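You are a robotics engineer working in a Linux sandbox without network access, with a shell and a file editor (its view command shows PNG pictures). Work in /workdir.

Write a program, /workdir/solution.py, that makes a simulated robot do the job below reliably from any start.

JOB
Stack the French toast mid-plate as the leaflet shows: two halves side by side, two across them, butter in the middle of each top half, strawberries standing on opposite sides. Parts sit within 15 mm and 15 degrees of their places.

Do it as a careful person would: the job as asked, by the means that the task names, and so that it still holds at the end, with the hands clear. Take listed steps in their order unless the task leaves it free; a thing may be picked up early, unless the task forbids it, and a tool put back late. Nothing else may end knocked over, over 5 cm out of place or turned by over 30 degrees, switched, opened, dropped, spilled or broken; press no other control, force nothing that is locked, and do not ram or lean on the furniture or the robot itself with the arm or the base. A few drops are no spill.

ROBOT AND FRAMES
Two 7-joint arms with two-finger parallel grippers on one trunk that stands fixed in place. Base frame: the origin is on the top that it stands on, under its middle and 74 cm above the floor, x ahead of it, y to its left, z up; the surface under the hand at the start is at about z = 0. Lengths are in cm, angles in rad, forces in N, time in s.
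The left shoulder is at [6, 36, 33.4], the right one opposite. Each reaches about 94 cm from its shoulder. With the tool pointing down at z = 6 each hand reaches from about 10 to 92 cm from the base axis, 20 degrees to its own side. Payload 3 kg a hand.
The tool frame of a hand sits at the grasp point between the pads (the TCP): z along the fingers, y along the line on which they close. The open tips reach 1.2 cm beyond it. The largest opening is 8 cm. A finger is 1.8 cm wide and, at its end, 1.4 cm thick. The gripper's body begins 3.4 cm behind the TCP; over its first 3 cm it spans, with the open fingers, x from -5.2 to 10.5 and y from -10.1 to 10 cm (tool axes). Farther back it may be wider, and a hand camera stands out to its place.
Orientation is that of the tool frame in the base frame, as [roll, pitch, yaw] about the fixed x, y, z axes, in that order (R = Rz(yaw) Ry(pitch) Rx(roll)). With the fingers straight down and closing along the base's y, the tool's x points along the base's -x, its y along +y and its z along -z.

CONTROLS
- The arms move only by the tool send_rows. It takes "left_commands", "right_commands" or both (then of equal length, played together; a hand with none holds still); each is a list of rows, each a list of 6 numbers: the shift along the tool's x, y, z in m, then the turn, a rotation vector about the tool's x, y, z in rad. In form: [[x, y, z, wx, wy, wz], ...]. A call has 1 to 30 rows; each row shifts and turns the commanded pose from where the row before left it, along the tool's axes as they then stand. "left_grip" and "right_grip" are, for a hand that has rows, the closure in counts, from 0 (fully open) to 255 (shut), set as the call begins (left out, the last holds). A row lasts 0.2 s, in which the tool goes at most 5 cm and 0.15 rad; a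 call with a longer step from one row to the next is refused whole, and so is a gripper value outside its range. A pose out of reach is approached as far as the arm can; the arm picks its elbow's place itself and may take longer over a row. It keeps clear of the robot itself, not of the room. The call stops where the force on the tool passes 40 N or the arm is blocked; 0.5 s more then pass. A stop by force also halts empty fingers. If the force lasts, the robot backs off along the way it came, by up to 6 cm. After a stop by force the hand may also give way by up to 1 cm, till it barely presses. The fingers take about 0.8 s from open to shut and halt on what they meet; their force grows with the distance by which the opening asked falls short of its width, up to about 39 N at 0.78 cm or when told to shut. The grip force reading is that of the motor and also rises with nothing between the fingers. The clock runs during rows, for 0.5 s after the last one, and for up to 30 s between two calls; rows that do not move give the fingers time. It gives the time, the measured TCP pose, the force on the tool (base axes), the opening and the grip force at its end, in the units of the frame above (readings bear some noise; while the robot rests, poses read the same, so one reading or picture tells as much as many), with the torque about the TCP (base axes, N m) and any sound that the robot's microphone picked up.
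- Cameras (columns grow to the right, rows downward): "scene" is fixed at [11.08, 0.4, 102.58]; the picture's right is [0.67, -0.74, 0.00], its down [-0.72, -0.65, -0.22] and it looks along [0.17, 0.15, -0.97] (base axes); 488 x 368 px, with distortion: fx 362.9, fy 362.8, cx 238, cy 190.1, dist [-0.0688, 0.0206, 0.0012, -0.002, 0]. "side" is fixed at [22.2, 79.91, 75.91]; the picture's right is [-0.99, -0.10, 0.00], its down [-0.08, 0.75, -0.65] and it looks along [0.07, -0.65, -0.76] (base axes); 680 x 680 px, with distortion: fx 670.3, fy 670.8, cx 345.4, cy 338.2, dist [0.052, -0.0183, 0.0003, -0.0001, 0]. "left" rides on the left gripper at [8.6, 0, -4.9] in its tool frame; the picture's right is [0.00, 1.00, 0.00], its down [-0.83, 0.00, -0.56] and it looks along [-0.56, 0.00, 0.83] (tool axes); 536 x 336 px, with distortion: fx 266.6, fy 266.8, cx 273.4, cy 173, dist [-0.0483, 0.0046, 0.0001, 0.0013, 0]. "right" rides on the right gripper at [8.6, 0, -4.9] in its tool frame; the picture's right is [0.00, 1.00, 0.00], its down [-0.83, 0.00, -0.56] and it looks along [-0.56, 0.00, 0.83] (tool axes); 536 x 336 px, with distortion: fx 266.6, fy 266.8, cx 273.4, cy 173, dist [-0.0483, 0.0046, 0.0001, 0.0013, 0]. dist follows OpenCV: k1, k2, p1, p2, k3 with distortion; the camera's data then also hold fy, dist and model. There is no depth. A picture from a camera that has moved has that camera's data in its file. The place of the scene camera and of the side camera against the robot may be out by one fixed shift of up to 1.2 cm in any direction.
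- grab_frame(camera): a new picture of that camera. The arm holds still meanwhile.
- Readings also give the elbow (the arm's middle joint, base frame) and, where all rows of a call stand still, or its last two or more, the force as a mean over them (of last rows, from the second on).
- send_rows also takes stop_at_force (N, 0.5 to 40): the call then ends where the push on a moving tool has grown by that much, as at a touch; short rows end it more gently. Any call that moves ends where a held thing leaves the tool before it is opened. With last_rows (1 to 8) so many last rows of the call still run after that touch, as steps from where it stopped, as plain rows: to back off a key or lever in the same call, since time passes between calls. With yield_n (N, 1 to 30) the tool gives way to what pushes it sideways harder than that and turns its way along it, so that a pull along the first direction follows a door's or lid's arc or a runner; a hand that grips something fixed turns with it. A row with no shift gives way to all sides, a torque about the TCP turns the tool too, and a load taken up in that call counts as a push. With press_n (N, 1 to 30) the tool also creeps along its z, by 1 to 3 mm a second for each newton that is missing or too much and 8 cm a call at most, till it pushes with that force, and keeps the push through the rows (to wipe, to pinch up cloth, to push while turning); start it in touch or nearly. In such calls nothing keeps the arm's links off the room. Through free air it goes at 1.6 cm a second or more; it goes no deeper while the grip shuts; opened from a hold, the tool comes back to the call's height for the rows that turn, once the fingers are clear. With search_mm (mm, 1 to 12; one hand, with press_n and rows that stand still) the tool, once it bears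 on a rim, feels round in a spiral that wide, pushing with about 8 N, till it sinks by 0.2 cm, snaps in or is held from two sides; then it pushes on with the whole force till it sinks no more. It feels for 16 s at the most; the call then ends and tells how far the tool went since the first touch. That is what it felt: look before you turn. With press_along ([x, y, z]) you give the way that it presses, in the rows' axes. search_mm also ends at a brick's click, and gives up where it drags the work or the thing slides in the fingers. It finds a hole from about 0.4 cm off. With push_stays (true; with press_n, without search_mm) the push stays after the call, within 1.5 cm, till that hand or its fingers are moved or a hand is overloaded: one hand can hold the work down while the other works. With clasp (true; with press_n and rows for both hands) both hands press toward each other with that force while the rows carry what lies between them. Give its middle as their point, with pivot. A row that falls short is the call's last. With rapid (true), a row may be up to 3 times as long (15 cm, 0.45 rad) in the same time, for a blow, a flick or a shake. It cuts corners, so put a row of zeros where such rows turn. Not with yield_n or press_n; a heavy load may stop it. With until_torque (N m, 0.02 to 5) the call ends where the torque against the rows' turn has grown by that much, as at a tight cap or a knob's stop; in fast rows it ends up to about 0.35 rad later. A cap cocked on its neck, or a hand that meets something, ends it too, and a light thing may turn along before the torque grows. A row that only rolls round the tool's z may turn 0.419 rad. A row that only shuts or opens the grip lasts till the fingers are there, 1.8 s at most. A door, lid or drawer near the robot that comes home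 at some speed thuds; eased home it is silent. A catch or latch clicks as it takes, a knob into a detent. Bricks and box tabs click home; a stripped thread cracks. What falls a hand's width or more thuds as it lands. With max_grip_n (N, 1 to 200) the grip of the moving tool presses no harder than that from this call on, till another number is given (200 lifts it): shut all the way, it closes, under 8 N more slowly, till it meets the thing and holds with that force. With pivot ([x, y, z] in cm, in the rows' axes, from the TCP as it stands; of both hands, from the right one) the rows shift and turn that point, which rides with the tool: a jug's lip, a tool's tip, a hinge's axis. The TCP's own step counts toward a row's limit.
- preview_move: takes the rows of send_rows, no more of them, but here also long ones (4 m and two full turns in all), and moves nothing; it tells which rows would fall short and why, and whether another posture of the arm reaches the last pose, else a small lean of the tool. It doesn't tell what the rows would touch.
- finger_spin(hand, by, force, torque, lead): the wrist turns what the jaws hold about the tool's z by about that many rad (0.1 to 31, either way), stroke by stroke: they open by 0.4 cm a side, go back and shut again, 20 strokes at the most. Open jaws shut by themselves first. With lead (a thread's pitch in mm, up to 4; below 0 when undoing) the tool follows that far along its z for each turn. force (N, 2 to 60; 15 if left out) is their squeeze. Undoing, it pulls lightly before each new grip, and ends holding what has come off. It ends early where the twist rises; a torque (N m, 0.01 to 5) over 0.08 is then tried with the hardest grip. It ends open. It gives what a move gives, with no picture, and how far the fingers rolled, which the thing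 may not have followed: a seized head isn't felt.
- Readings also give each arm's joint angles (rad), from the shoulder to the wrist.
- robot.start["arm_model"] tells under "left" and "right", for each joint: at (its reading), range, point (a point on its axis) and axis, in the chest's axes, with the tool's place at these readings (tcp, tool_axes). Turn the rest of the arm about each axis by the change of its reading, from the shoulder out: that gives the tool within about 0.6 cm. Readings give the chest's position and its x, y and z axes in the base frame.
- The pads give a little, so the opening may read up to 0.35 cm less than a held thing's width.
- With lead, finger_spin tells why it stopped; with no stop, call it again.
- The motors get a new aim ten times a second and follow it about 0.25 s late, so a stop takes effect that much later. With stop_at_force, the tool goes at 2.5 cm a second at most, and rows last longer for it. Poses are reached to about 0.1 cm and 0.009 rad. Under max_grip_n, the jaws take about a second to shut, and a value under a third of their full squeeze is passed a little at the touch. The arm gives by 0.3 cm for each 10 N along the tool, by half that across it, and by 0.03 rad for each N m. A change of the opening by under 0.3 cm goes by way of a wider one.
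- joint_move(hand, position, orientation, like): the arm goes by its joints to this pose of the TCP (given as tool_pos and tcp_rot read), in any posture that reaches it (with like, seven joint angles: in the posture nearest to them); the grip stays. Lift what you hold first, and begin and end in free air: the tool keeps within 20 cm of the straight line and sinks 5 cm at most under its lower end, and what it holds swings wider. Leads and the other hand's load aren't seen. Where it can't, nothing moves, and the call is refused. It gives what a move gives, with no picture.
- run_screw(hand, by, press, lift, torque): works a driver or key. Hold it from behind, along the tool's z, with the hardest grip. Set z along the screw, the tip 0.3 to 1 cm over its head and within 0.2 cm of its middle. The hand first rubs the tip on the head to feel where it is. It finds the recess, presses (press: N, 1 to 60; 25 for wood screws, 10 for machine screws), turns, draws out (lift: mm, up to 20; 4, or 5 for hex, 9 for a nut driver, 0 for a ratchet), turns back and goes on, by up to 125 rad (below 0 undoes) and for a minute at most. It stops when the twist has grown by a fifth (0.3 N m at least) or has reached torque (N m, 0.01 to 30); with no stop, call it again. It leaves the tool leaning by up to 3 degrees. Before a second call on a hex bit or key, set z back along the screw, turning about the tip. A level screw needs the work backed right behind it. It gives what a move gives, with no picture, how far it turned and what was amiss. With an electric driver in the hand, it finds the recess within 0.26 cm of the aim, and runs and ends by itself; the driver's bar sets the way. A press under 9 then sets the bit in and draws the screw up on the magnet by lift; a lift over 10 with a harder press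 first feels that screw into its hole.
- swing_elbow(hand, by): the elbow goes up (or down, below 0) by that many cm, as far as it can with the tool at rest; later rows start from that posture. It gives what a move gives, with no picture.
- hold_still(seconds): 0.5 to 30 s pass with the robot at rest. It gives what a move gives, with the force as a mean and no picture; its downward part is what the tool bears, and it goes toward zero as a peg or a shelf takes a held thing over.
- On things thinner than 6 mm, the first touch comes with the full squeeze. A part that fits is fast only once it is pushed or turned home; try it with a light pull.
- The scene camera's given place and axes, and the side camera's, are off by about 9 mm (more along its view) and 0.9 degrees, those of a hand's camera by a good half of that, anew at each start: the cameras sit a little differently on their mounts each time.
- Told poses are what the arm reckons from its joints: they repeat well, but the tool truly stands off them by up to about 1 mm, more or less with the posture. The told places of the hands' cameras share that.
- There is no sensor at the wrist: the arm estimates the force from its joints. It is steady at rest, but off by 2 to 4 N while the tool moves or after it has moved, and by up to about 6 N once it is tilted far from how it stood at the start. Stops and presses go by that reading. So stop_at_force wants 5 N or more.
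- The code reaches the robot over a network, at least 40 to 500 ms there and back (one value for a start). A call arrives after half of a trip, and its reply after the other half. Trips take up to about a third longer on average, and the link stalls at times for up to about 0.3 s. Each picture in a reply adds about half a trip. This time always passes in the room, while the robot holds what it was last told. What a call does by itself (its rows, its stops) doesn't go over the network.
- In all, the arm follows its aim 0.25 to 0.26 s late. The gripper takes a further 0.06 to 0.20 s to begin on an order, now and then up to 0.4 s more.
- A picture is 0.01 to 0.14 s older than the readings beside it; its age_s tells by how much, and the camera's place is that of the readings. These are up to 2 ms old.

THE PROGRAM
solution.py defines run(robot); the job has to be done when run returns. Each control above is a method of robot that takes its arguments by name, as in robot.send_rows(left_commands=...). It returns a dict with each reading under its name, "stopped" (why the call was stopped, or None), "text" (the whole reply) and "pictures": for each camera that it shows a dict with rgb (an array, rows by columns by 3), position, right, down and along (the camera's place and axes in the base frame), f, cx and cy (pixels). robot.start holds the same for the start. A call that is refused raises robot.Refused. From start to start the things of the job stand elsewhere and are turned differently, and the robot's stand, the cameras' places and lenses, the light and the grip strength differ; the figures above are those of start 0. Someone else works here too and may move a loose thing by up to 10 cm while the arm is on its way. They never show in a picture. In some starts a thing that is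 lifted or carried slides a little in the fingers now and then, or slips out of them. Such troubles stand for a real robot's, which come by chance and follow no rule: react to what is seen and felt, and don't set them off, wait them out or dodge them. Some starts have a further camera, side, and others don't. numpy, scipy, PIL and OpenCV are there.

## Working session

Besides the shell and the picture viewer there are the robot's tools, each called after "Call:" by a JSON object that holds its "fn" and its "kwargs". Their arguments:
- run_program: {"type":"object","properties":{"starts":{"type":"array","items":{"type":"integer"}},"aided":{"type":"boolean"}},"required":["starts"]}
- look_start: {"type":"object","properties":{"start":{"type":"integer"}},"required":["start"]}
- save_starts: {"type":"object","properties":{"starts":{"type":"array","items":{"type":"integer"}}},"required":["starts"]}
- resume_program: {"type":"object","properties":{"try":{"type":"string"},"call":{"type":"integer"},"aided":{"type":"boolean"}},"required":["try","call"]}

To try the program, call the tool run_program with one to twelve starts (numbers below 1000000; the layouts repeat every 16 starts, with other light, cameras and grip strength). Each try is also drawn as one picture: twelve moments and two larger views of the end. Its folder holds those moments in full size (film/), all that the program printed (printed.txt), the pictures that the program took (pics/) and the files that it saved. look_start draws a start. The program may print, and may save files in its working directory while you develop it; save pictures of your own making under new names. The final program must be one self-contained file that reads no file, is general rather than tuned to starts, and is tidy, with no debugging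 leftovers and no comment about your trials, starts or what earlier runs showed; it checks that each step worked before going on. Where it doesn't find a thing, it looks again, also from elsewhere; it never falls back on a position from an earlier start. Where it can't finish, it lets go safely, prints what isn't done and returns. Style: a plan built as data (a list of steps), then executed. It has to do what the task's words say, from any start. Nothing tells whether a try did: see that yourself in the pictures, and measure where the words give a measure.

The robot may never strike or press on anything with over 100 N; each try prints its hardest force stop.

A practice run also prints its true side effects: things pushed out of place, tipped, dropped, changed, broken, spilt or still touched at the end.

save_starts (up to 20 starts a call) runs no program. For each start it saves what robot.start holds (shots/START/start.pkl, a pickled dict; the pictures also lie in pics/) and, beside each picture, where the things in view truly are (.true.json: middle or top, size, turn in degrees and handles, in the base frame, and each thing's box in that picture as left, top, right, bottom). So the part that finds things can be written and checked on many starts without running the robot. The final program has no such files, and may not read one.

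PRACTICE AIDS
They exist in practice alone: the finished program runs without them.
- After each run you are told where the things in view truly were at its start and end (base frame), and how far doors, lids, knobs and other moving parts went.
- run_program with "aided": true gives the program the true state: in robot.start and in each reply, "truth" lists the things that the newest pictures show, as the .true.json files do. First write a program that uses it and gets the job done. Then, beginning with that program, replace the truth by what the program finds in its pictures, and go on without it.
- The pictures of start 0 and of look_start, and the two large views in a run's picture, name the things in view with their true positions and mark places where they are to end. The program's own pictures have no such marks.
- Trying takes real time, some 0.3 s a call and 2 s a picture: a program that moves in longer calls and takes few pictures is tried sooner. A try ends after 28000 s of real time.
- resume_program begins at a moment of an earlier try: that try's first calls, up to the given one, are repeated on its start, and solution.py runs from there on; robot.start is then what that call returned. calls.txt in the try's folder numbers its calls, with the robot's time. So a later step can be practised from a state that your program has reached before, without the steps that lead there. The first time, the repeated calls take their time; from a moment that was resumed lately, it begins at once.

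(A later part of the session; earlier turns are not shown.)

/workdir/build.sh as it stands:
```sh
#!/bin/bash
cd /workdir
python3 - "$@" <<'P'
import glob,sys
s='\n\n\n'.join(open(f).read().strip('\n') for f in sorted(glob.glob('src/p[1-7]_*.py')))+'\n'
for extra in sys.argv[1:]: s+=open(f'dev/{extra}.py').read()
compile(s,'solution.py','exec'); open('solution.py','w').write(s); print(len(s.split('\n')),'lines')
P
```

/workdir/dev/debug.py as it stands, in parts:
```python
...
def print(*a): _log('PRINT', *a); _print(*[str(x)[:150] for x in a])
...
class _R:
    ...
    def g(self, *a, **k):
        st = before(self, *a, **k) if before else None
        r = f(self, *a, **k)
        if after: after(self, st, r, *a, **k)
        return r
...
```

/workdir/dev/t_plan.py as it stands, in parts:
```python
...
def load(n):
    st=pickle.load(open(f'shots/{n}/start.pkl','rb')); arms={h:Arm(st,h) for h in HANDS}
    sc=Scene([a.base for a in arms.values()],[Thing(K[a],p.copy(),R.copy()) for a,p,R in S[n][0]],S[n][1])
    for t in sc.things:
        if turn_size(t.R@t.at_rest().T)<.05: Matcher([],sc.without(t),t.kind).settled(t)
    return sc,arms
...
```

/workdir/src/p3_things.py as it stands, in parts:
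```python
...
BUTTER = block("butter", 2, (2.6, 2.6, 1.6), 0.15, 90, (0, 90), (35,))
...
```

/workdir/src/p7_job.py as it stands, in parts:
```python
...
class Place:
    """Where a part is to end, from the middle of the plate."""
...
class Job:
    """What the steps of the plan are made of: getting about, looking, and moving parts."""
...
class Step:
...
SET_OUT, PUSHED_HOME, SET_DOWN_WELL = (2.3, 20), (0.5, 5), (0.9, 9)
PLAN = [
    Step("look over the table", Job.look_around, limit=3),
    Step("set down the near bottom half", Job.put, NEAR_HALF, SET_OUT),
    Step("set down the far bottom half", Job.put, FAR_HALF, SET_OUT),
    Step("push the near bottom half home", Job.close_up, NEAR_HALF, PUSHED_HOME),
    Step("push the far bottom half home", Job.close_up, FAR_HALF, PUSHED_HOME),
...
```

```bash
cd /workdir && cat > dev/x_sq.py <<'E'

import os as _os
_y = None
_run2 = run
def run(robot):
    global SQUEEZE
    _t = [g for g in robot.start['truth'] if 'plate' in g['name']][0]['centre']
    _k = {2: 6.0, 5: 7.5, 10: 9.0, 11: 2.5}
    _P = {2: (32.6, 14.4), 5: None, 10: None, 11: None}
    import json
    SQUEEZE = min(_PL, key=lambda r: abs(r[0] - _t[0]) + abs(r[1] - _t[1]))[2]
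    print('SQUEEZE', SQUEEZE)
    _run2(robot)
PLAN[1:-1] = [Step('b%d' % i, Job.put, Place('b', BUTTER, x, y, 0.5), SET_DOWN_WELL, 3) for i, (x, y) in enumerate([(0, -2.7), (0, 2.7)])] + PLAN[-3:-1]
E
python3 - <<'E'
import pickle
S=pickle.load(open('/workdir/dev/scenes.pkl','rb'))
rows=[(round(float(p[0]),1),round(float(p[1]),1),f) for n,f in {2:6.0,5:7.5,10:9.0,11:2.5}.items() for a,p,R in S[n][0] if a=='plate']
print(rows); open('/workdir/dev/x_sq.py','a').write(f'_PL = {rows}\n')
E
./build.sh debug x_sq
```

```text
[(32.5, 14.4, 6.0), (31.3, 16.2, 7.5), (30.5, 12.9, 9.0), (32.6, 2.9, 2.5)]
1835 lines
```

Call:
{"fn": "run_program", "kwargs": {"starts": [2,5,10,11], "aided": true}}

```text
start 2: the program ran to its end; ended at 290 s after 161 calls; force stops 0; side effects: none; picture: runs/026_start2/film.png
truly, at the start (base frame, cm): breakfast plate middle [32.6, 14.4, 1.1], turned -93.0 degrees; french toast half middle [36.5, 50.7, 1.6], turned -133.0 degrees; french toast half middle [34.3, 37.1, 1.6], turned -134.0 degrees; butter piece middle [15.2, 9.8, 0.8], turned 113.0 degrees; hulled strawberry middle [18.9, -24.7, 1.8], turned 88.0 degrees; french toast half middle [28.6, 42.8, 1.6], turned -136.0 degrees; french toast half middle [42.2, 45.0, 1.6], turned -137.0 degrees; butter piece middle [13.6, -9.0, 0.8], turned 129.0 degrees; hulled strawberry middle [20.3, -17.4, 3.0], turned 176.0 degrees; serving leaflet middle [63.0, 26.7, 13.3], turned -89.0 degrees; large skillet middle [41.3, 49.9, 3.6], turned -135.0 degrees; orange napkin middle [52.0, -8.6, 0.7], its own corners [[38.8, -12.5, 0.1], [64.5, -13.5, 0.1], [65.1, -0.2, 0.1], [38.9, -2.7, 0.1]], 46% lying open; garnish board middle [26.5, -15.8, 0.6], turned -16.0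 degrees
truly, at the end (base frame, cm): breakfast plate middle [32.6, 14.4, 1.1], turned -93.0 degrees; french toast half middle [36.5, 50.7, 1.6], turned -133.0 degrees; french toast half middle [34.3, 37.1, 1.6], turned -134.0 degrees; butter piece middle [32.5, 11.6, 1.3], turned 90.0 degrees; hulled strawberry middle [32.4, 22.2, 2.3], turned 104.0 degrees; french toast half middle [28.6, 42.8, 1.6], turned -136.0 degrees; french toast half middle [42.2, 45.0, 1.6], turned -137.0 degrees; butter piece middle [32.5, 16.9, 1.3], turned 180.0 degrees; hulled strawberry middle [32.4, 6.5, 2.3], turned -82.0 degrees; folded yellow t-shirt middle [41.5, -65.5, 3.1], turned -89.0 degrees; folded yellow t-shirt middle [42.5, -65.0, 1.0], turned -91.0 degrees; teal t-shirt middle [13.9, -65.9, 3.3], its own corners (two of the hem, then the upper outer ends) [[18.4, -65.3, 0.3], [14.3, -64.6, 0.1], [9.2, -58.7, 0.1], [15.8, -76.1, 0.1]], the middle of its top edge [8.5, -67.3, 0.7], 21% lying open; large skillet middle [41.3, 49.9, 3.6], turned -135.0 degrees
SQUEEZE 6.0
The French toast is stacked.

start 5: the program ran to its end; ended at 333 s after 164 calls; force stops 0; side effects: none; picture: runs/026_start5/film.png
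truly, at the start (base frame, cm): breakfast plate middle [31.4, 16.1, 1.1], turned -89.0 degrees; french toast half middle [36.5, 50.7, 1.6], turned -133.0 degrees; french toast half middle [34.3, 37.1, 1.6], turned -134.0 degrees; butter piece middle [26.6, -18.6, 2.0], turned 82.0 degrees; hulled strawberry middle [14.4, -17.9, 1.8], turned 131.0 degrees; french toast half middle [28.6, 42.8, 1.6], turned -136.0 degrees; french toast half middle [42.2, 45.0, 1.6], turned -137.0 degrees; butter piece middle [13.4, 3.1, 0.8], turned -139.0 degrees; hulled strawberry middle [35.1, -27.4, 1.8], turned 26.0 degrees; large skillet middle [41.3, 49.9, 3.6], turned -135.0 degrees; orange napkin middle [52.0, -8.6, 0.7], its own corners [[38.8, -12.5, 0.1], [64.5, -13.5, 0.1], [65.1, -0.2, 0.1], [38.9, -2.7, 0.1]], 46% lying open; serving leaflet middle [62.6, 22.3, 13.3], turned -92.0 degrees; striped towel middle [50.9, -32.3, 0.5], its own corners [[43.3, -18.0, 0.1], [42.4, -46.3, 0.1], [62.6, -46.4, 0.1], [60.4, -17.9, 0.1]], 48% lying open
truly, at the end (base frame, cm): breakfast plate middle [31.4, 16.1, 1.1], turned -89.0 degrees; french toast half middle [36.5, 50.7, 1.6], turned -133.0 degrees; french toast half middle [34.3, 37.1, 1.6], turned -134.0 degrees; butter piece middle [31.5, 18.8, 1.3], turned 90.0 degrees; hulled strawberry middle [31.3, 24.0, 2.3], turned -19.0 degrees; french toast half middle [28.6, 42.8, 1.6], turned -136.0 degrees; french toast half middle [42.2, 45.0, 1.6], turned -137.0 degrees; butter piece middle [31.4, 13.5, 1.3], turned 180.0 degrees; hulled strawberry middle [31.5, 8.4, 2.3], turned -27.0 degrees; folded yellow t-shirt middle [41.5, -65.5, 3.1], turned -89.0 degrees; folded yellow t-shirt middle [42.5, -65.0, 1.0], turned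 -91.0 degrees; teal t-shirt middle [13.9, -65.9, 3.3], its own corners (two of the hem, then the upper outer ends) [[18.4, -65.3, 0.3], [14.3, -64.6, 0.1], [9.2, -58.7, 0.1], [15.8, -76.1, 0.1]], the middle of its top edge [8.5, -67.3, 0.7], 21% lying open; large skillet middle [41.3, 49.9, 3.6], turned -135.0 degrees
SQUEEZE 7.5
The French toast is stacked.

start 10: the program ran to its end; ended at 181 s after 89 calls; force stops 0; side effects: none; picture: runs/026_start10/film.png
truly, at the start (base frame, cm): breakfast plate middle [30.5, 12.9, 1.1], turned -92.0 degrees; french toast half middle [36.5, 50.7, 1.6], turned -134.0 degrees; french toast half middle [34.3, 37.1, 1.6], turned -134.0 degrees; butter piece middle [28.2, -5.9, 2.0], turned 102.0 degrees; hulled strawberry middle [15.0, -20.9, 1.8], turned -117.0 degrees; french toast half middle [28.6, 42.8, 1.6], turned -136.0 degrees; french toast half middle [42.2, 45.0, 1.6], turned -137.0 degrees; butter piece middle [14.2, -14.8, 0.8], turned -15.0 degrees; hulled strawberry middle [13.9, -8.2, 1.8], turned -166.0 degrees; orange napkin middle [52.0, -8.6, 0.7], its own corners [[38.8, -12.6, 0.1], [64.5, -13.5, 0.1], [65.1, -0.2, 0.1], [38.9, -2.8, 0.1]], 46% lying open; serving leaflet middle [62.9, 25.2, 13.3], turned -91.0 degrees; large skillet middle [41.4, 49.9, 3.6], turned -135.0 degrees; garnish board middle [26.4, -12.9, 0.6], turned 0.0 degrees
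truly, at the end (base frame, cm): breakfast plate middle [30.5, 12.9, 1.1], turned -92.0 degrees; french toast half middle [36.5, 50.7, 1.6], turned -134.0 degrees; french toast half middle [34.3, 37.1, 1.6], turned -134.0 degrees; butter piece middle [24.2, -11.8, 2.0], turned 107.0 degrees; hulled strawberry middle [15.0, -20.9, 1.8], turned -117.0 degrees; french toast half middle [28.6, 42.8, 1.6], turned -136.0 degrees; french toast half middle [42.2, 45.0, 1.6], turned -137.0 degrees; butter piece middle [14.2, -14.8, 0.8], turned -15.0 degrees; hulled strawberry middle [13.9, -8.2, 1.8], turned -166.0 degrees; folded yellow t-shirt middle [41.5, -65.5, 3.1], turned -89.0 degrees; folded yellow t-shirt middle [42.5, -65.1, 1.0], turned -91.0 degrees; teal t-shirt middle [13.9, -65.9, 3.3], its own corners (two of the hem, then the upper outer ends) [[18.4, -65.3, 0.3], [14.3, -64.7, 0.1], [9.2, -58.7, 0.1], [15.8, -76.1, 0.1]], the middle of its top edge [8.5, -67.3, 0.7], 21% lying open; large skillet middle [41.4, 49.9, 3.6], turned -135.0 degrees
SQUEEZE 9.0
Setback in the step 'b0': the butter does not seem to be where it was
Setback in the step 'b0': the butter does not seem to be where it was
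Not done: b0; b1; stand a strawberry on the right; stand a strawberry on the left; check the finished plate

start 11: the program ran to its end; ended at 356 s after 192 calls; force stops 0; side effects: none; picture: runs/026_start11/film.png
truly, at the start (base frame, cm): breakfast plate middle [32.7, 3.0, 1.1], turned -92.0 degrees; french toast half middle [36.5, 40.7, 1.6], turned -133.0 degrees; french toast half middle [34.3, 27.1, 1.6], turned -134.0 degrees; butter piece middle [12.9, -13.6, 0.8], turned 35.0 degrees; hulled strawberry middle [31.1, -20.3, 3.0], turned -46.0 degrees; french toast half middle [28.6, 32.8, 1.6], turned -136.0 degrees; french toast half middle [42.2, 35.0, 1.6], turned -137.0 degrees; butter piece middle [22.5, -23.9, 2.0], turned 62.0 degrees; hulled strawberry middle [12.8, -21.1, 1.8], turned 13.0 degrees; orange napkin middle [52.0, -18.6, 0.7], its own corners [[38.8, -22.5, 0.1], [64.5, -23.5, 0.1], [65.1, -10.2, 0.1], [38.9, -12.7, 0.1]], 46% lying open; serving leaflet middle [62.1, 13.8, 13.3], turned -93.0 degrees; large skillet middle [41.3, 39.9, 3.6], turned -135.0 degrees; garnish board middle [25.0, -24.6, 0.6], turned 7.0 degrees; striped towel middle [50.9, -42.3, 0.5], its own corners [[43.3, -28.0, 0.1], [42.4, -56.3, 0.1], [62.6, -56.4, 0.1], [60.4, -27.9, 0.1]], 48% lying open
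truly, at the end (base frame, cm): breakfast plate middle [32.7, 3.0, 1.1], turned -92.0 degrees; french toast half middle [36.5, 40.7, 1.6], turned -133.0 degrees; french toast half middle [34.3, 27.1, 1.6], turned -134.0 degrees; butter piece middle [32.6, 5.6, 1.3], turned 0.0 degrees; hulled strawberry middle [32.7, -4.8, 2.3], turned 62.0 degrees; french toast half middle [28.6, 32.8, 1.6], turned -136.0 degrees; french toast half middle [42.2, 35.0, 1.6], turned -137.0 degrees; butter piece middle [32.6, 0.3, 1.3], turned 90.0 degrees; hulled strawberry middle [32.6, 10.7, 2.3], turned -121.0 degrees; folded yellow t-shirt middle [41.5, -75.5, 3.1], turned -89.0 degrees; folded yellow t-shirt middle [42.5, -75.0, 1.0], turned -91.0 degrees; teal t-shirt middle [13.9, -75.9, 3.3], its own corners (two of the hem, then the upper outer ends) [[18.4, -75.3, 0.3], [14.3, -74.6, 0.1], [9.2, -68.7, 0.1], [15.8, -86.1, 0.1]], the middle of its top edge [8.5, -77.3, 0.7], 21% lying open; large skillet middle [41.3, 39.9, 3.6], turned -135.0 degrees; striped towel middle [50.9, -42.3, 0.5], its own corners [[43.3, -28.0, 0.1], [42.4, -56.3, 0.1], [62.6, -56.4, 0.1], [60.4, -27.9, 0.1]], 48% lying open
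SQUEEZE 2.5
Setback in the step 'stand a strawberry on the left': stopped in row 7 (right hand): the held thing left the tool; the commanded pose is now the measu
The French toast is stacked.
```

```bash
cd /workdir && grep -E "SURPRISE|obs [3-9]|STEP" runs/026_start10/log.txt | cut -c1-200; grep -h "SURPRISE confirm 0.[4-9]\|SURPRISE confirm 1" runs/02*/log.txt | grep butter | cut -c1-150
```

```text
STEP look over the table 0 cpu 1 wall 0
STEP b0 0 cpu 12 wall 54
  obs 3 fit butter [28.21 -5.94  2.  ] yaw 12 tilt 0 d 0.12  ERR [ 0.01 -0.04 -0.  ] dyaw 0 ttilt 0 moved 0.07
  SURPRISE confirm 1.00 [13] seen 48 unseen 0 bad 48 shift [-0.01 -0.   -0.  ] butter [28.21 -5.94  2.  ] yaw 12 tilt 0 d 0.12  ERR [ 0.01 -0.04 -0.  ] dyaw 0 ttilt 0
STEP b0 1 cpu 16 wall 78
  obs 4 fit board [ 26.45 -13.     0.6 ] yaw -0 tilt 0 d 0.23  ERR [ 0.05 -0.1   0.  ] dyaw -0 ttilt 0 moved 0.03
  obs 5 fit butter [ 14.3  -14.84   0.8 ] yaw -15 tilt 0 d 0.12  ERR [ 0.1  -0.04  0.  ] dyaw 0 ttilt 0 moved 0.04
  obs 5 fit strawb [13.96 -8.26  1.8 ] yaw -10 tilt 0 d 0.23  ERR [ 0.06 -0.06  0.  ] dyaw 0 ttilt 0 moved 0.02
  obs 5 fit strawb [ 15.06 -20.95   1.8 ] yaw 1 tilt 0 d 0.16  ERR [ 0.06 -0.05 -0.  ] dyaw 0 ttilt 0 moved 0.02
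  SURPRISE confirm 0.81 [17] seen 48 unseen 0 bad 39 shift [-0.01 -0.06 -0.07] butter [ 14.3  -14.84   0.8 ] yaw -15 tilt 0 d 0.12  ERR [ 0.1  -0.04  0.  ] dyaw 0 ttilt 0
STEP b0 2 cpu 21 wall 107
  SURPRISE inspect 1.00 [18, 19] seen 96 unseen 0 bad 96 shift [ 0.04  0.07 -0.01] butter [28.21 -5.94  2.  ] yaw 12 tilt 0 d 0.12  ERR [ 4.01  5.86 -0.  ] dyaw -5 ttilt 0
  obs 6 fit board [ 26.43 -12.99   0.6 ] yaw -0 tilt 0 d 0.20  ERR [ 0.03 -0.09 -0.  ] dyaw -0 ttilt 0 moved 0.03
  obs 7 NEW butter [ 24.18 -11.88   2.  ] yaw 17 tilt 0 d 0.16  ERR [-0.02 -0.08  0.  ] dyaw -0 ttilt 0 
  obs 7 GONE butter [28.21 -5.94  2.  ] yaw 12 tilt 0 d 0.12  ERR [ 4.01  5.86 -0.  ] dyaw -5 ttilt 0
STEP b0 3 cpu 26 wall 125
  SURPRISE confirm 0.83 [68] seen 48 unseen 0 bad 40 shift [ 0.03 -0.08 -0.07] butter [ 14.16 -14.79   0.8 ] yaw 75 tilt 0 d 0.10
  SURPRISE confirm 0.83 [78] seen 48 unseen 0 bad 40 shift [ 0.08 -0.08 -0.07] butter [ 14.15 -14.78   0.8 ] yaw 75 tilt 0 d 0.11
  SURPRISE confirm 0.65 [129] seen 48 unseen 0 bad 31 shift [-0.18 -0.09 -0.04] butter [31.98 -4.13  6.57] yaw 94 tilt 53 d 0.48
  SURPRISE confirm 1.00 [73] seen 48 unseen 0 bad 48 shift [ 0.08 -0.06 -0.01] butter [18.5  -8.7   1.85] yaw 48 tilt 33 d 0.16
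  SURPRISE confirm 0.71 [77] seen 48 unseen 0 bad 34 shift [ 0.12 -0.04 -0.17] butter [ 24.56 -20.6    2.  ] yaw 61 tilt 0 d 0.13
  SURPRISE confirm 0.73 [81] seen 48 unseen 0 bad 35 shift [ 0.08 -0.03 -0.18] butter [ 24.57 -20.6    2.  ] yaw 61 tilt 0 d 0.12
  SURPRISE confirm 0.85 [73] seen 48 unseen 0 bad 41 shift [-0.08 -0.09 -0.07] butter [ 14.8  -26.92   0.8 ] yaw 2 tilt 0 d 0.14
  SURPRISE confirm 0.83 [77] seen 48 unseen 0 bad 40 shift [-0.07 -0.09 -0.06] butter [ 14.78 -26.91   0.8 ] yaw 2 tilt 0 d 0.10
  SURPRISE confirm 1.00 [13] seen 48 unseen 0 bad 48 shift [-0.01 -0.   -0.  ] butter [28.21 -5.94  2.  ] yaw 12 tilt 0 d 0.12  ERR [ 0.01 -0.04 -0.  
  SURPRISE confirm 0.81 [17] seen 48 unseen 0 bad 39 shift [-0.01 -0.06 -0.07] butter [ 14.3  -14.84   0.8 ] yaw -15 tilt 0 d 0.12  ERR [ 0.1  -0.04  
```

```bash
cd /workdir; ls; cat build.sh; wc -l src/*; ls runs | tail -20
```

```text
build.sh
dev
m1.png
m_left.png
m_right.png
m_side.png
pics
runs
shots
solution.py
src
start0
t.png
t1.png
#!/bin/bash
cd /workdir
python3 - "$@" <<'P'
import glob,sys
s='\n\n\n'.join(open(f).read().strip('\n') for f in sorted(glob.glob('src/p[1-7]_*.py')))+'\n'
for extra in sys.argv[1:]: s+=open(f'dev/{extra}.py').read()
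compile(s,'solution.py','exec'); open('solution.py','w').write(s); print(len(s.split('\n')),'lines')
P
  109 src/p1_basics.py
  142 src/p2_arm.py
  155 src/p3_things.py
  399 src/p4_vision.py
  406 src/p5_plan.py
  119 src/p6_motion.py
  407 src/p7_job.py
 1737 total
022_start91204
023_start345606
023_start500001
023_start500003
023_start500006
023_start500009
023_start500012
023_start500013
023_start70415
024_start500012
024_start500028
024_start610009
024_start610012
024_start610013
024_start720012
025_start2
026_start10
026_start11
026_start2
026_start5
```

```bash
cd /workdir; cat src/p7_job.py
```

```text
# ---------------------------------------------------------------- skills

PARKING = {"left": (np.array([32.0, 62, 34]), tool_turn(45)), "right": (np.array([32.0, -62, 34]), tool_turn(-45))}
LOOKOUTS = [("left", 42, 35, 0), ("left", 14, 35, 0), ("right", -18, 35, 0), ("right", -48, 35, 0)]  # hand, y, z, yaw
MORE_LOOKOUTS = [("right", -62, 24, -60), ("right", -36, 22, 90), ("right", -10, 24, 60), ("left", -14, 24, -90),
                 ("left", 10, 24, -60), ("left", 36, 22, -90), ("left", 60, 24, 60)]
FINGER_ROOM = np.array([0.95, 1.4])  # how far outside its place a toast half is set down, to leave room for a finger
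GOOD_ENOUGH = (1.2, 12)              # cm and degrees


@dataclass(frozen=True)
class Place:
    """Where a part is to end, from the middle of the plate."""
    name: str
    kind: Kind
    x: float
    y: float
    floor: float
    yaw: float = 0


class Job:
    """What the steps of the plan are made of: getting about, looking, and moving parts."""

    def __init__(self, robot):
        self.hands = Hands(robot)
        self.arms = self.hands.arms
        self.scene = Scene([arm.base for arm in self.arms.values()])
        self.parked = set()
        self.finished = set()    # steps that have been seen to hold
        self.tries = Counter()   # of each step
        self.misses = Counter()  # of each part
        self.alarm = 0 * UP      # where a part last seemed to have left its place
        self.sharp = set()       # things seen from close by since the last move of a part
        self.laid = set()        # parts that have been set down

    # getting about

    def travel(self, hand, goal, posture):
        """Takes an empty hand to a pose and posture, once the other one is out of its way."""
        for other in set(HANDS) - {hand} - self.parked:
            self.park(other)
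        self.parked.discard(hand)
        self.scene.working = self.arms[hand]
        try:
            self.go(hand, goal, posture)
        except Trouble:
            self.scene.balks.append((self.arms[hand], goal))
            raise

    def go(self, hand, goal, posture):
        hands, arm = self.hands, self.arms[hand]
        for way in islice(row_ways(self.scene, arm, hands.aim[hand], hands.joints(hand), goal, posture, hands.gap(hand)), 3):
            if hands.reaches(hand, way):
                return hands.move(hand, way)
        for (up, _), *stops in islice(swing_ways(self.scene, arm, hands.aim[hand], goal), 3):
            hands.move(hand, [up])
            if all(hands.swing(hand, *stop) for stop in stops):
                return hands.move(hand, [goal])
        raise Trouble(f"no clear way for the {hand} hand")

    def park(self, hand):
        p, R = PARKING[hand]
        self.go(hand, (p, R), self.arms[hand].postures(p[None], R[None])[0][0])
        self.parked.add(hand)

    def withdraw(self, hand):
        """Lifts a hand away from whatever it is at."""
        pose = self.hands.aim[hand]
        self.hands.move(hand, [shifted(pose, LIFT * UP)], step=0.8)
        self.hands.move(hand, [raised(self.scene, self.arms[hand], pose, pose[0][2] + 7.5)[0]], step=2.0)

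    def recover(self):
        """Lets go and gets the hands off the table after a move has gone wrong."""
        for hand in set(HANDS) - self.parked:
            with suppress(Trouble):
                if hand in self.hands.shut:
                    self.hands.let_go(hand)
                if self.hands.aim[hand][0][2] < 9:
                    self.withdraw(hand)

    def clear_hands(self):
        for hand in set(HANDS) - self.parked:
            with suppress(Trouble):
                self.park(hand)

    # looking

    def look(self, hand, wide=True):
        """A picture from where the hand is, as a rule with the fingers well out of the way."""
        if wide and self.hands.gap(hand) < WIDEST - 0.5:
            self.hands.grip(hand, WIDEST)
        view = self.hands.look(hand)
        view.note_backgrounds(self.scene)
        return view

    def views_from(self, lookouts):
        for hand, y, z, yaw in lookouts:
            p, R = np.array([32.0, y, z]), tool_turn(yaw, 25)
            with suppress(Trouble):
                self.travel(hand, (p, R), self.arms[hand].postures(p[None], R[None])[0][0])
                yield self.look(hand)

    def views_of(self, target, distance, count, hands=HANDS, earlier=()):
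        """The earlier pictures and so many more of a point, all from different sides."""
        views = list(earlier)
        for _ in range(count):
            joints = {hand: self.hands.joints(hand) for hand in hands}
            for hand, pose, posture in viewpoints(self.scene, self.arms, joints, target, distance, views):
                with suppress(Trouble):
                    self.travel(hand, pose, posture)
                    views.append(self.look(hand))
                    break
        return views

    def search(self, kind, wanted):
        """Looks over the table from one place after another, till the wanted thing is known."""
        for view in self.views_from(LOOKOUTS + MORE_LOOKOUTS):
            self.observe([view])
            if wanted():
                return
        raise Trouble(f"no {kind.name} in sight")

    def observe(self, views, focus=()):
        """Updates the scene; if the plate has been moved, what lay on it is expected to have gone along."""
        before = {plate: plate.p for plate in self.scene.all(PLATE)}
        update(self.scene, views, focus, GROUND)
        for plate, was in before.items():
            for part in self.scene.all(*PARTS) if np.linalg.norm(plate.p - was) > 0.6 else []:
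                if np.linalg.norm((part.p - was)[:2]) < PLATE.size[0] / 2:
                    part.p, part.views = part.p + plate.p - was, []
        known = self.scene.all(*PARTS)
        update(self.scene, views, focus, PARTS)
        self.trust_stack(known)

    def trust_stack(self, known):
        """A part laid on the toast is hard to make out there, so it counts as gone only once it turns up nearby."""
        for part in known:
            now = self.scene.all(part.kind)
            strays = [other for other in now if other not in known and np.linalg.norm(other.p - part.p) < 14]
            if part in self.laid and part.on_toast and part not in now and not strays and len(now) < part.kind.count:
                self.scene.things.append(part)

    def surprise(self, part, views):
        return Matcher(views, self.scene.without(part), part.kind).surprise(part)

    def inspect(self, part):
        """Looks closely at a part and at what is loose around it; and again, from further off, if it seems amiss."""
        views = self.views_of(part.p, 23 if part.kind is TOAST else 19, 2)
        if self.surprise(part, views) > ODD:
            views = self.views_of(part.p, 28, 2, earlier=views)
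        focus = {part} | {other for other in self.loose() + self.scene.all(BOARD) if other.distance(part.p) < 6}
        self.observe(views, focus)
        self.sharp |= {thing for thing in focus if sum(in_sight(thing, view) for view in views) > 1} | {part}

    # where things stand

    def spot(self, place):
        return self.scene.all(PLATE)[0].p * [1, 1, 0] + [place.x, place.y, place.floor]

    def occupant(self, place, within):
        """The part that is upright at a place, within so many cm and degrees; or None."""
        for part in self.scene.all(place.kind):
            period = place.kind.symmetry
            askew = abs((part.yaw - place.yaw + period / 2) % period - period / 2) if period else 0
            off = part.p - self.spot(place) - place.kind.size[2] / 2 * UP
            if part.upright and abs(off[2]) < 0.6 and np.linalg.norm(off[:2]) < within[0] and askew < within[1]:
                return part
        return None

    def holds(self, step):
        """Whether a step is done. One that was done before, or was tried often, need not be so exact."""
        if step.place is None:
            return step in self.finished
        lenient = step in self.finished or self.tries[step] >= 3
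        return bool(self.occupant(step.place, np.maximum(step.within, GOOD_ENOUGH) if lenient else step.within))

    def loose(self):
        placed = [self.occupant(step.place, np.maximum(step.within, GOOD_ENOUGH)) for step in self.finished
                  if step.act is Job.put and self.holds(step)]
        return [part for part in self.scene.all(*PARTS) if part not in placed]

    # moving parts

    def perform(self, options):
        """Makes the best move that the arm can do, and looks at the outcome; options gives the moves, best first."""
        for _ in range(5):
            move = next(options(), None)
            if move is None:
                break
            if move.part not in self.sharp:
                return self.inspect(move.part)
            if view := self.get_ready(move):
                return self.make(move, view)
        self.sharp.clear()
        raise Trouble("no way to get at the part")

    def get_ready(self, move):
        """Brings the hand over the part and sets its opening; gives its view there, or None if the robot would balk."""
        hands, hand, path = self.hands, move.hand, [shifted(move.path[0], LIFT * UP), *move.path]
        doubtful = path[1]
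        with suppress(Trouble):
            self.travel(hand, move.hover, move.posture)
            view = self.look(hand)
            hands.grip(hand, move.gap)
            if hands.reaches(hand, path[:2]):
                doubtful = path[-1]
                if hands.reaches(hand, path):
                    return view
        self.scene.balks.append((self.arms[hand], doubtful))
        return None

    def make(self, move, view):
        self.sharp.clear()
        self.finished.discard(PLAN[-1])
        self.confirm(move.part, view)
        self.hands.move(move.hand, [shifted(move.path[0], LIFT * UP)], step=2.0)
        self.confirm(move.part, self.look(move.hand, wide=False))
        self.engage(move)
        if move.width:
            self.carry(move)
        else:
            self.push(move)
        self.laid.add(move.result)
        self.withdraw(move.hand)
        self.inspect(move.result)

    def engage(self, move):
        """Lowers the fingers to the part and, for a carry, closes them; if that fails, the next try will differ."""
        try:
            if self.hands.lower(move.hand, move.path[0], 0.3, 7) > 0.35:
                raise Trouble("the fingers met something on the way down")
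            if move.width:
                self.hands.pinch(move.hand, move.width)
        except Trouble:
            self.scene.balks.append((self.arms[move.hand], move.path[0]))
            raise

    def confirm(self, part, view):
        """Makes sure that a part is still in place, unless a closer look has already refuted such a doubt."""
        if self.surprise(part, [view]) > DENIED and np.linalg.norm(part.p - self.alarm) > 0.4:
            self.alarm = part.p
            raise Trouble(f"the {part.kind.name} does not seem to be where it was")

    def push(self, move):
        self.hands.lower(move.hand, move.path[1], 0.25, 6)
        self.scene.things[self.scene.things.index(move.part)] = move.result
        start, end = move.path
        self.hands.move(move.hand, [shifted(self.hands.aim[move.hand], 0.5 * unit(start[0] - end[0]))], step=0.5)

    def carry(self, move):
        """Takes the held part along its path and lets go; where the way is blocked, it goes back to where it lay."""
        hands, hand = self.hands, move.hand
        self.scene.things.remove(move.part)
        try:
            self.deliver(hand, move.path[1:])
            self.scene.things.append(move.result)
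        except Trouble:
            if hands.holding(hand):
                ps, Rs = densify(move.path)
                reached = np.argmin(np.linalg.norm(ps - hands.aim[hand][0], axis=1) + 9 * turn_size(Rs @ hands.aim[hand][1].T))
                self.deliver(hand, [*zip(ps[:reached][::-1], Rs[:reached][::-1]), move.path[0]])
                self.scene.things.append(move.part)
            else:
                lost = hands.aim[hand][0]
                hands.let_go(hand)
                self.withdraw(hand)
                self.observe(self.views_of(lost * [1, 1, 0] + 2 * UP, 30, 2))
            raise

    def deliver(self, hand, path):
        hands = self.hands
        hands.move(hand, [*path[:-1], shifted(path[-1], LIFT * UP)], step=2.2, angle=0.11)
        if not hands.holding(hand):
            raise Trouble("the part slipped out of the fingers")
        if hands.lower(hand, path[-1], 0.18, 6) > 1.0:
            raise Trouble("something is under the part")
        hands.let_go(hand)

    # the steps

    def look_around(self, _):
        """Finds the things, and checks both hand cameras on the plate."""
        hands, scene = self.hands, self.scene
        for hand in HANDS:
            p, R = hands.aim[hand]
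            hands.move(hand, [(np.array([min(p[0], 40), p[1], max(p[2], 34)]), R)])
        survey = list(self.views_from(LOOKOUTS))
        update(scene, survey, kinds=[PLATE, PAN])
        if not scene.all(PLATE):
            self.search(PLATE, lambda: scene.all(PLATE))
        plate = scene.all(PLATE)[0]
        for hand in reversed(HANDS):
            views = self.views_of(plate.p, 30, 3, [hand]) + [view for view in survey if view.camera is hands.cameras[hand]]
            calibrate(hands.cameras[hand], [view for view in views if in_sight(plate, view)], plate)
            for view in views:
                view.refresh()
        update(scene, survey, scene.all(PAN))
        map_clutter(scene, survey)
        self.finished.add(PLAN[0])

    def put(self, place):
        """One move toward having a part at this place: to the place itself if that can be done."""
        def free():
            return [part for part in self.loose() if part.kind is place.kind]

        def bother(part):
            away = np.linalg.norm(part.p - spot)
            grasp_cost = min([grasp.cost for grasp in grasps(self.scene, self.arms, part)] + [8])
            return grasp_cost + 2 * (not part.upright) + 0.02 * away - 4 * (away < 11) + 1.5 * self.misses[part]

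        if not free():
            self.search(place.kind, free)
        spot = self.spot(place)
        part = min(free(), key=bother)
        if part not in self.sharp:
            self.inspect(part)
            if part not in free():
                return
        outward = unit(np.array([place.x, place.y, 0.0]))
        spots = self.spot(place) + (FINGER_ROOM if place.kind is TOAST else np.zeros(1))[:, None] * outward
        self.misses[part] += 1
        self.perform(lambda: chain(advances(self.scene, self.arms, part, spots, place.yaw),
                                   detours(self.scene, self.arms, part, spots, place.yaw, self.loose())))

    def close_up(self, place):
        """Pushes a toast half the rest of the way to its place."""
        part = self.occupant(place, SET_OUT)
        if part not in self.sharp:
            self.inspect(part)
            if part is not self.occupant(place, SET_OUT):
                return
        R, way = turn(UP, place.yaw), self.spot(place) - part.p
        sides = sorted((sign * R[:, axis] for axis in (0, 1) for sign in (1, -1)), key=lambda side: -side @ way)
        self.perform(lambda: chain.from_iterable(
            pushes(self.scene, self.arms, part, Thing(TOAST, part.p + max(side @ way, 0) * side, R), side)
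            for side in sides if side @ way > -0.2))

    def check(self, _):
        """Looks at the whole plate once more."""
        plate = self.scene.all(PLATE)[0]
        self.observe(self.views_of(plate.p + 2 * UP, 29, 2), [plate, *self.scene.all(BUTTER, BERRY)])
        self.finished.add(PLAN[-1])


# ---------------------------------------------------------------- the plan

@dataclass(frozen=True)
class Step:
    title: str
    act: Callable
    place: Place = None
    within: tuple = None  # cm and degrees off its place within which the part counts as there
    limit: int = 14       # of tries


NEAR_HALF = Place("near bottom half", TOAST, -2.7, 0, 0.5, yaw=90)
FAR_HALF = Place("far bottom half", TOAST, 2.7, 0, 0.5, yaw=90)
RIGHT_HALF = Place("right top half", TOAST, 0, -2.7, 2.7)
LEFT_HALF = Place("left top half", TOAST, 0, 2.7, 2.7)
RIGHT_BUTTER = Place("right butter", BUTTER, 0, -2.7, 4.9)
LEFT_BUTTER = Place("left butter", BUTTER, 0, 2.7, 4.9)
RIGHT_BERRY = Place("right strawberry", BERRY, 0, -7.8, 0.5)
LEFT_BERRY = Place("left strawberry", BERRY, 0, 7.8, 0.5)
SET_OUT, PUSHED_HOME, SET_DOWN_WELL = (2.3, 20), (0.5, 5), (0.9, 9)

PLAN = [
    Step("look over the table", Job.look_around, limit=3),
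    Step("set down the near bottom half", Job.put, NEAR_HALF, SET_OUT),
    Step("set down the far bottom half", Job.put, FAR_HALF, SET_OUT),
    Step("push the near bottom half home", Job.close_up, NEAR_HALF, PUSHED_HOME),
    Step("push the far bottom half home", Job.close_up, FAR_HALF, PUSHED_HOME),
    Step("set down the right top half", Job.put, RIGHT_HALF, SET_OUT),
    Step("set down the left top half", Job.put, LEFT_HALF, SET_OUT),
    Step("push the right top half home", Job.close_up, RIGHT_HALF, PUSHED_HOME),
    Step("push the left top half home", Job.close_up, LEFT_HALF, PUSHED_HOME),
    Step("lay butter on the right top half", Job.put, RIGHT_BUTTER, SET_DOWN_WELL),
    Step("lay butter on the left top half", Job.put, LEFT_BUTTER, SET_DOWN_WELL),
    Step("stand a strawberry on the right", Job.put, RIGHT_BERRY, SET_DOWN_WELL),
    Step("stand a strawberry on the left", Job.put, LEFT_BERRY, SET_DOWN_WELL),
    Step("check the finished plate", Job.check, limit=5),
]


def next_step(job):
    """The first step that does not hold; those before it are noted as finished."""
    for step in PLAN:
        if not job.holds(step):
            return step
        job.finished.add(step)
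    return None


def run(robot):
    job = Job(robot)
    while (step := next_step(job)) and job.tries[step] < step.limit:
        job.tries[step] += 1
        try:
            step.act(job, step.place)
        except (Trouble, robot.Refused) as trouble:
            print(f"Setback in the step '{step.title}': {trouble}")
            job.recover()
    job.clear_hands()
    if step:
        print("Not done: " + "; ".join(later.title for later in PLAN[PLAN.index(step):]))
    else:
        print("The French toast is stacked.")
```

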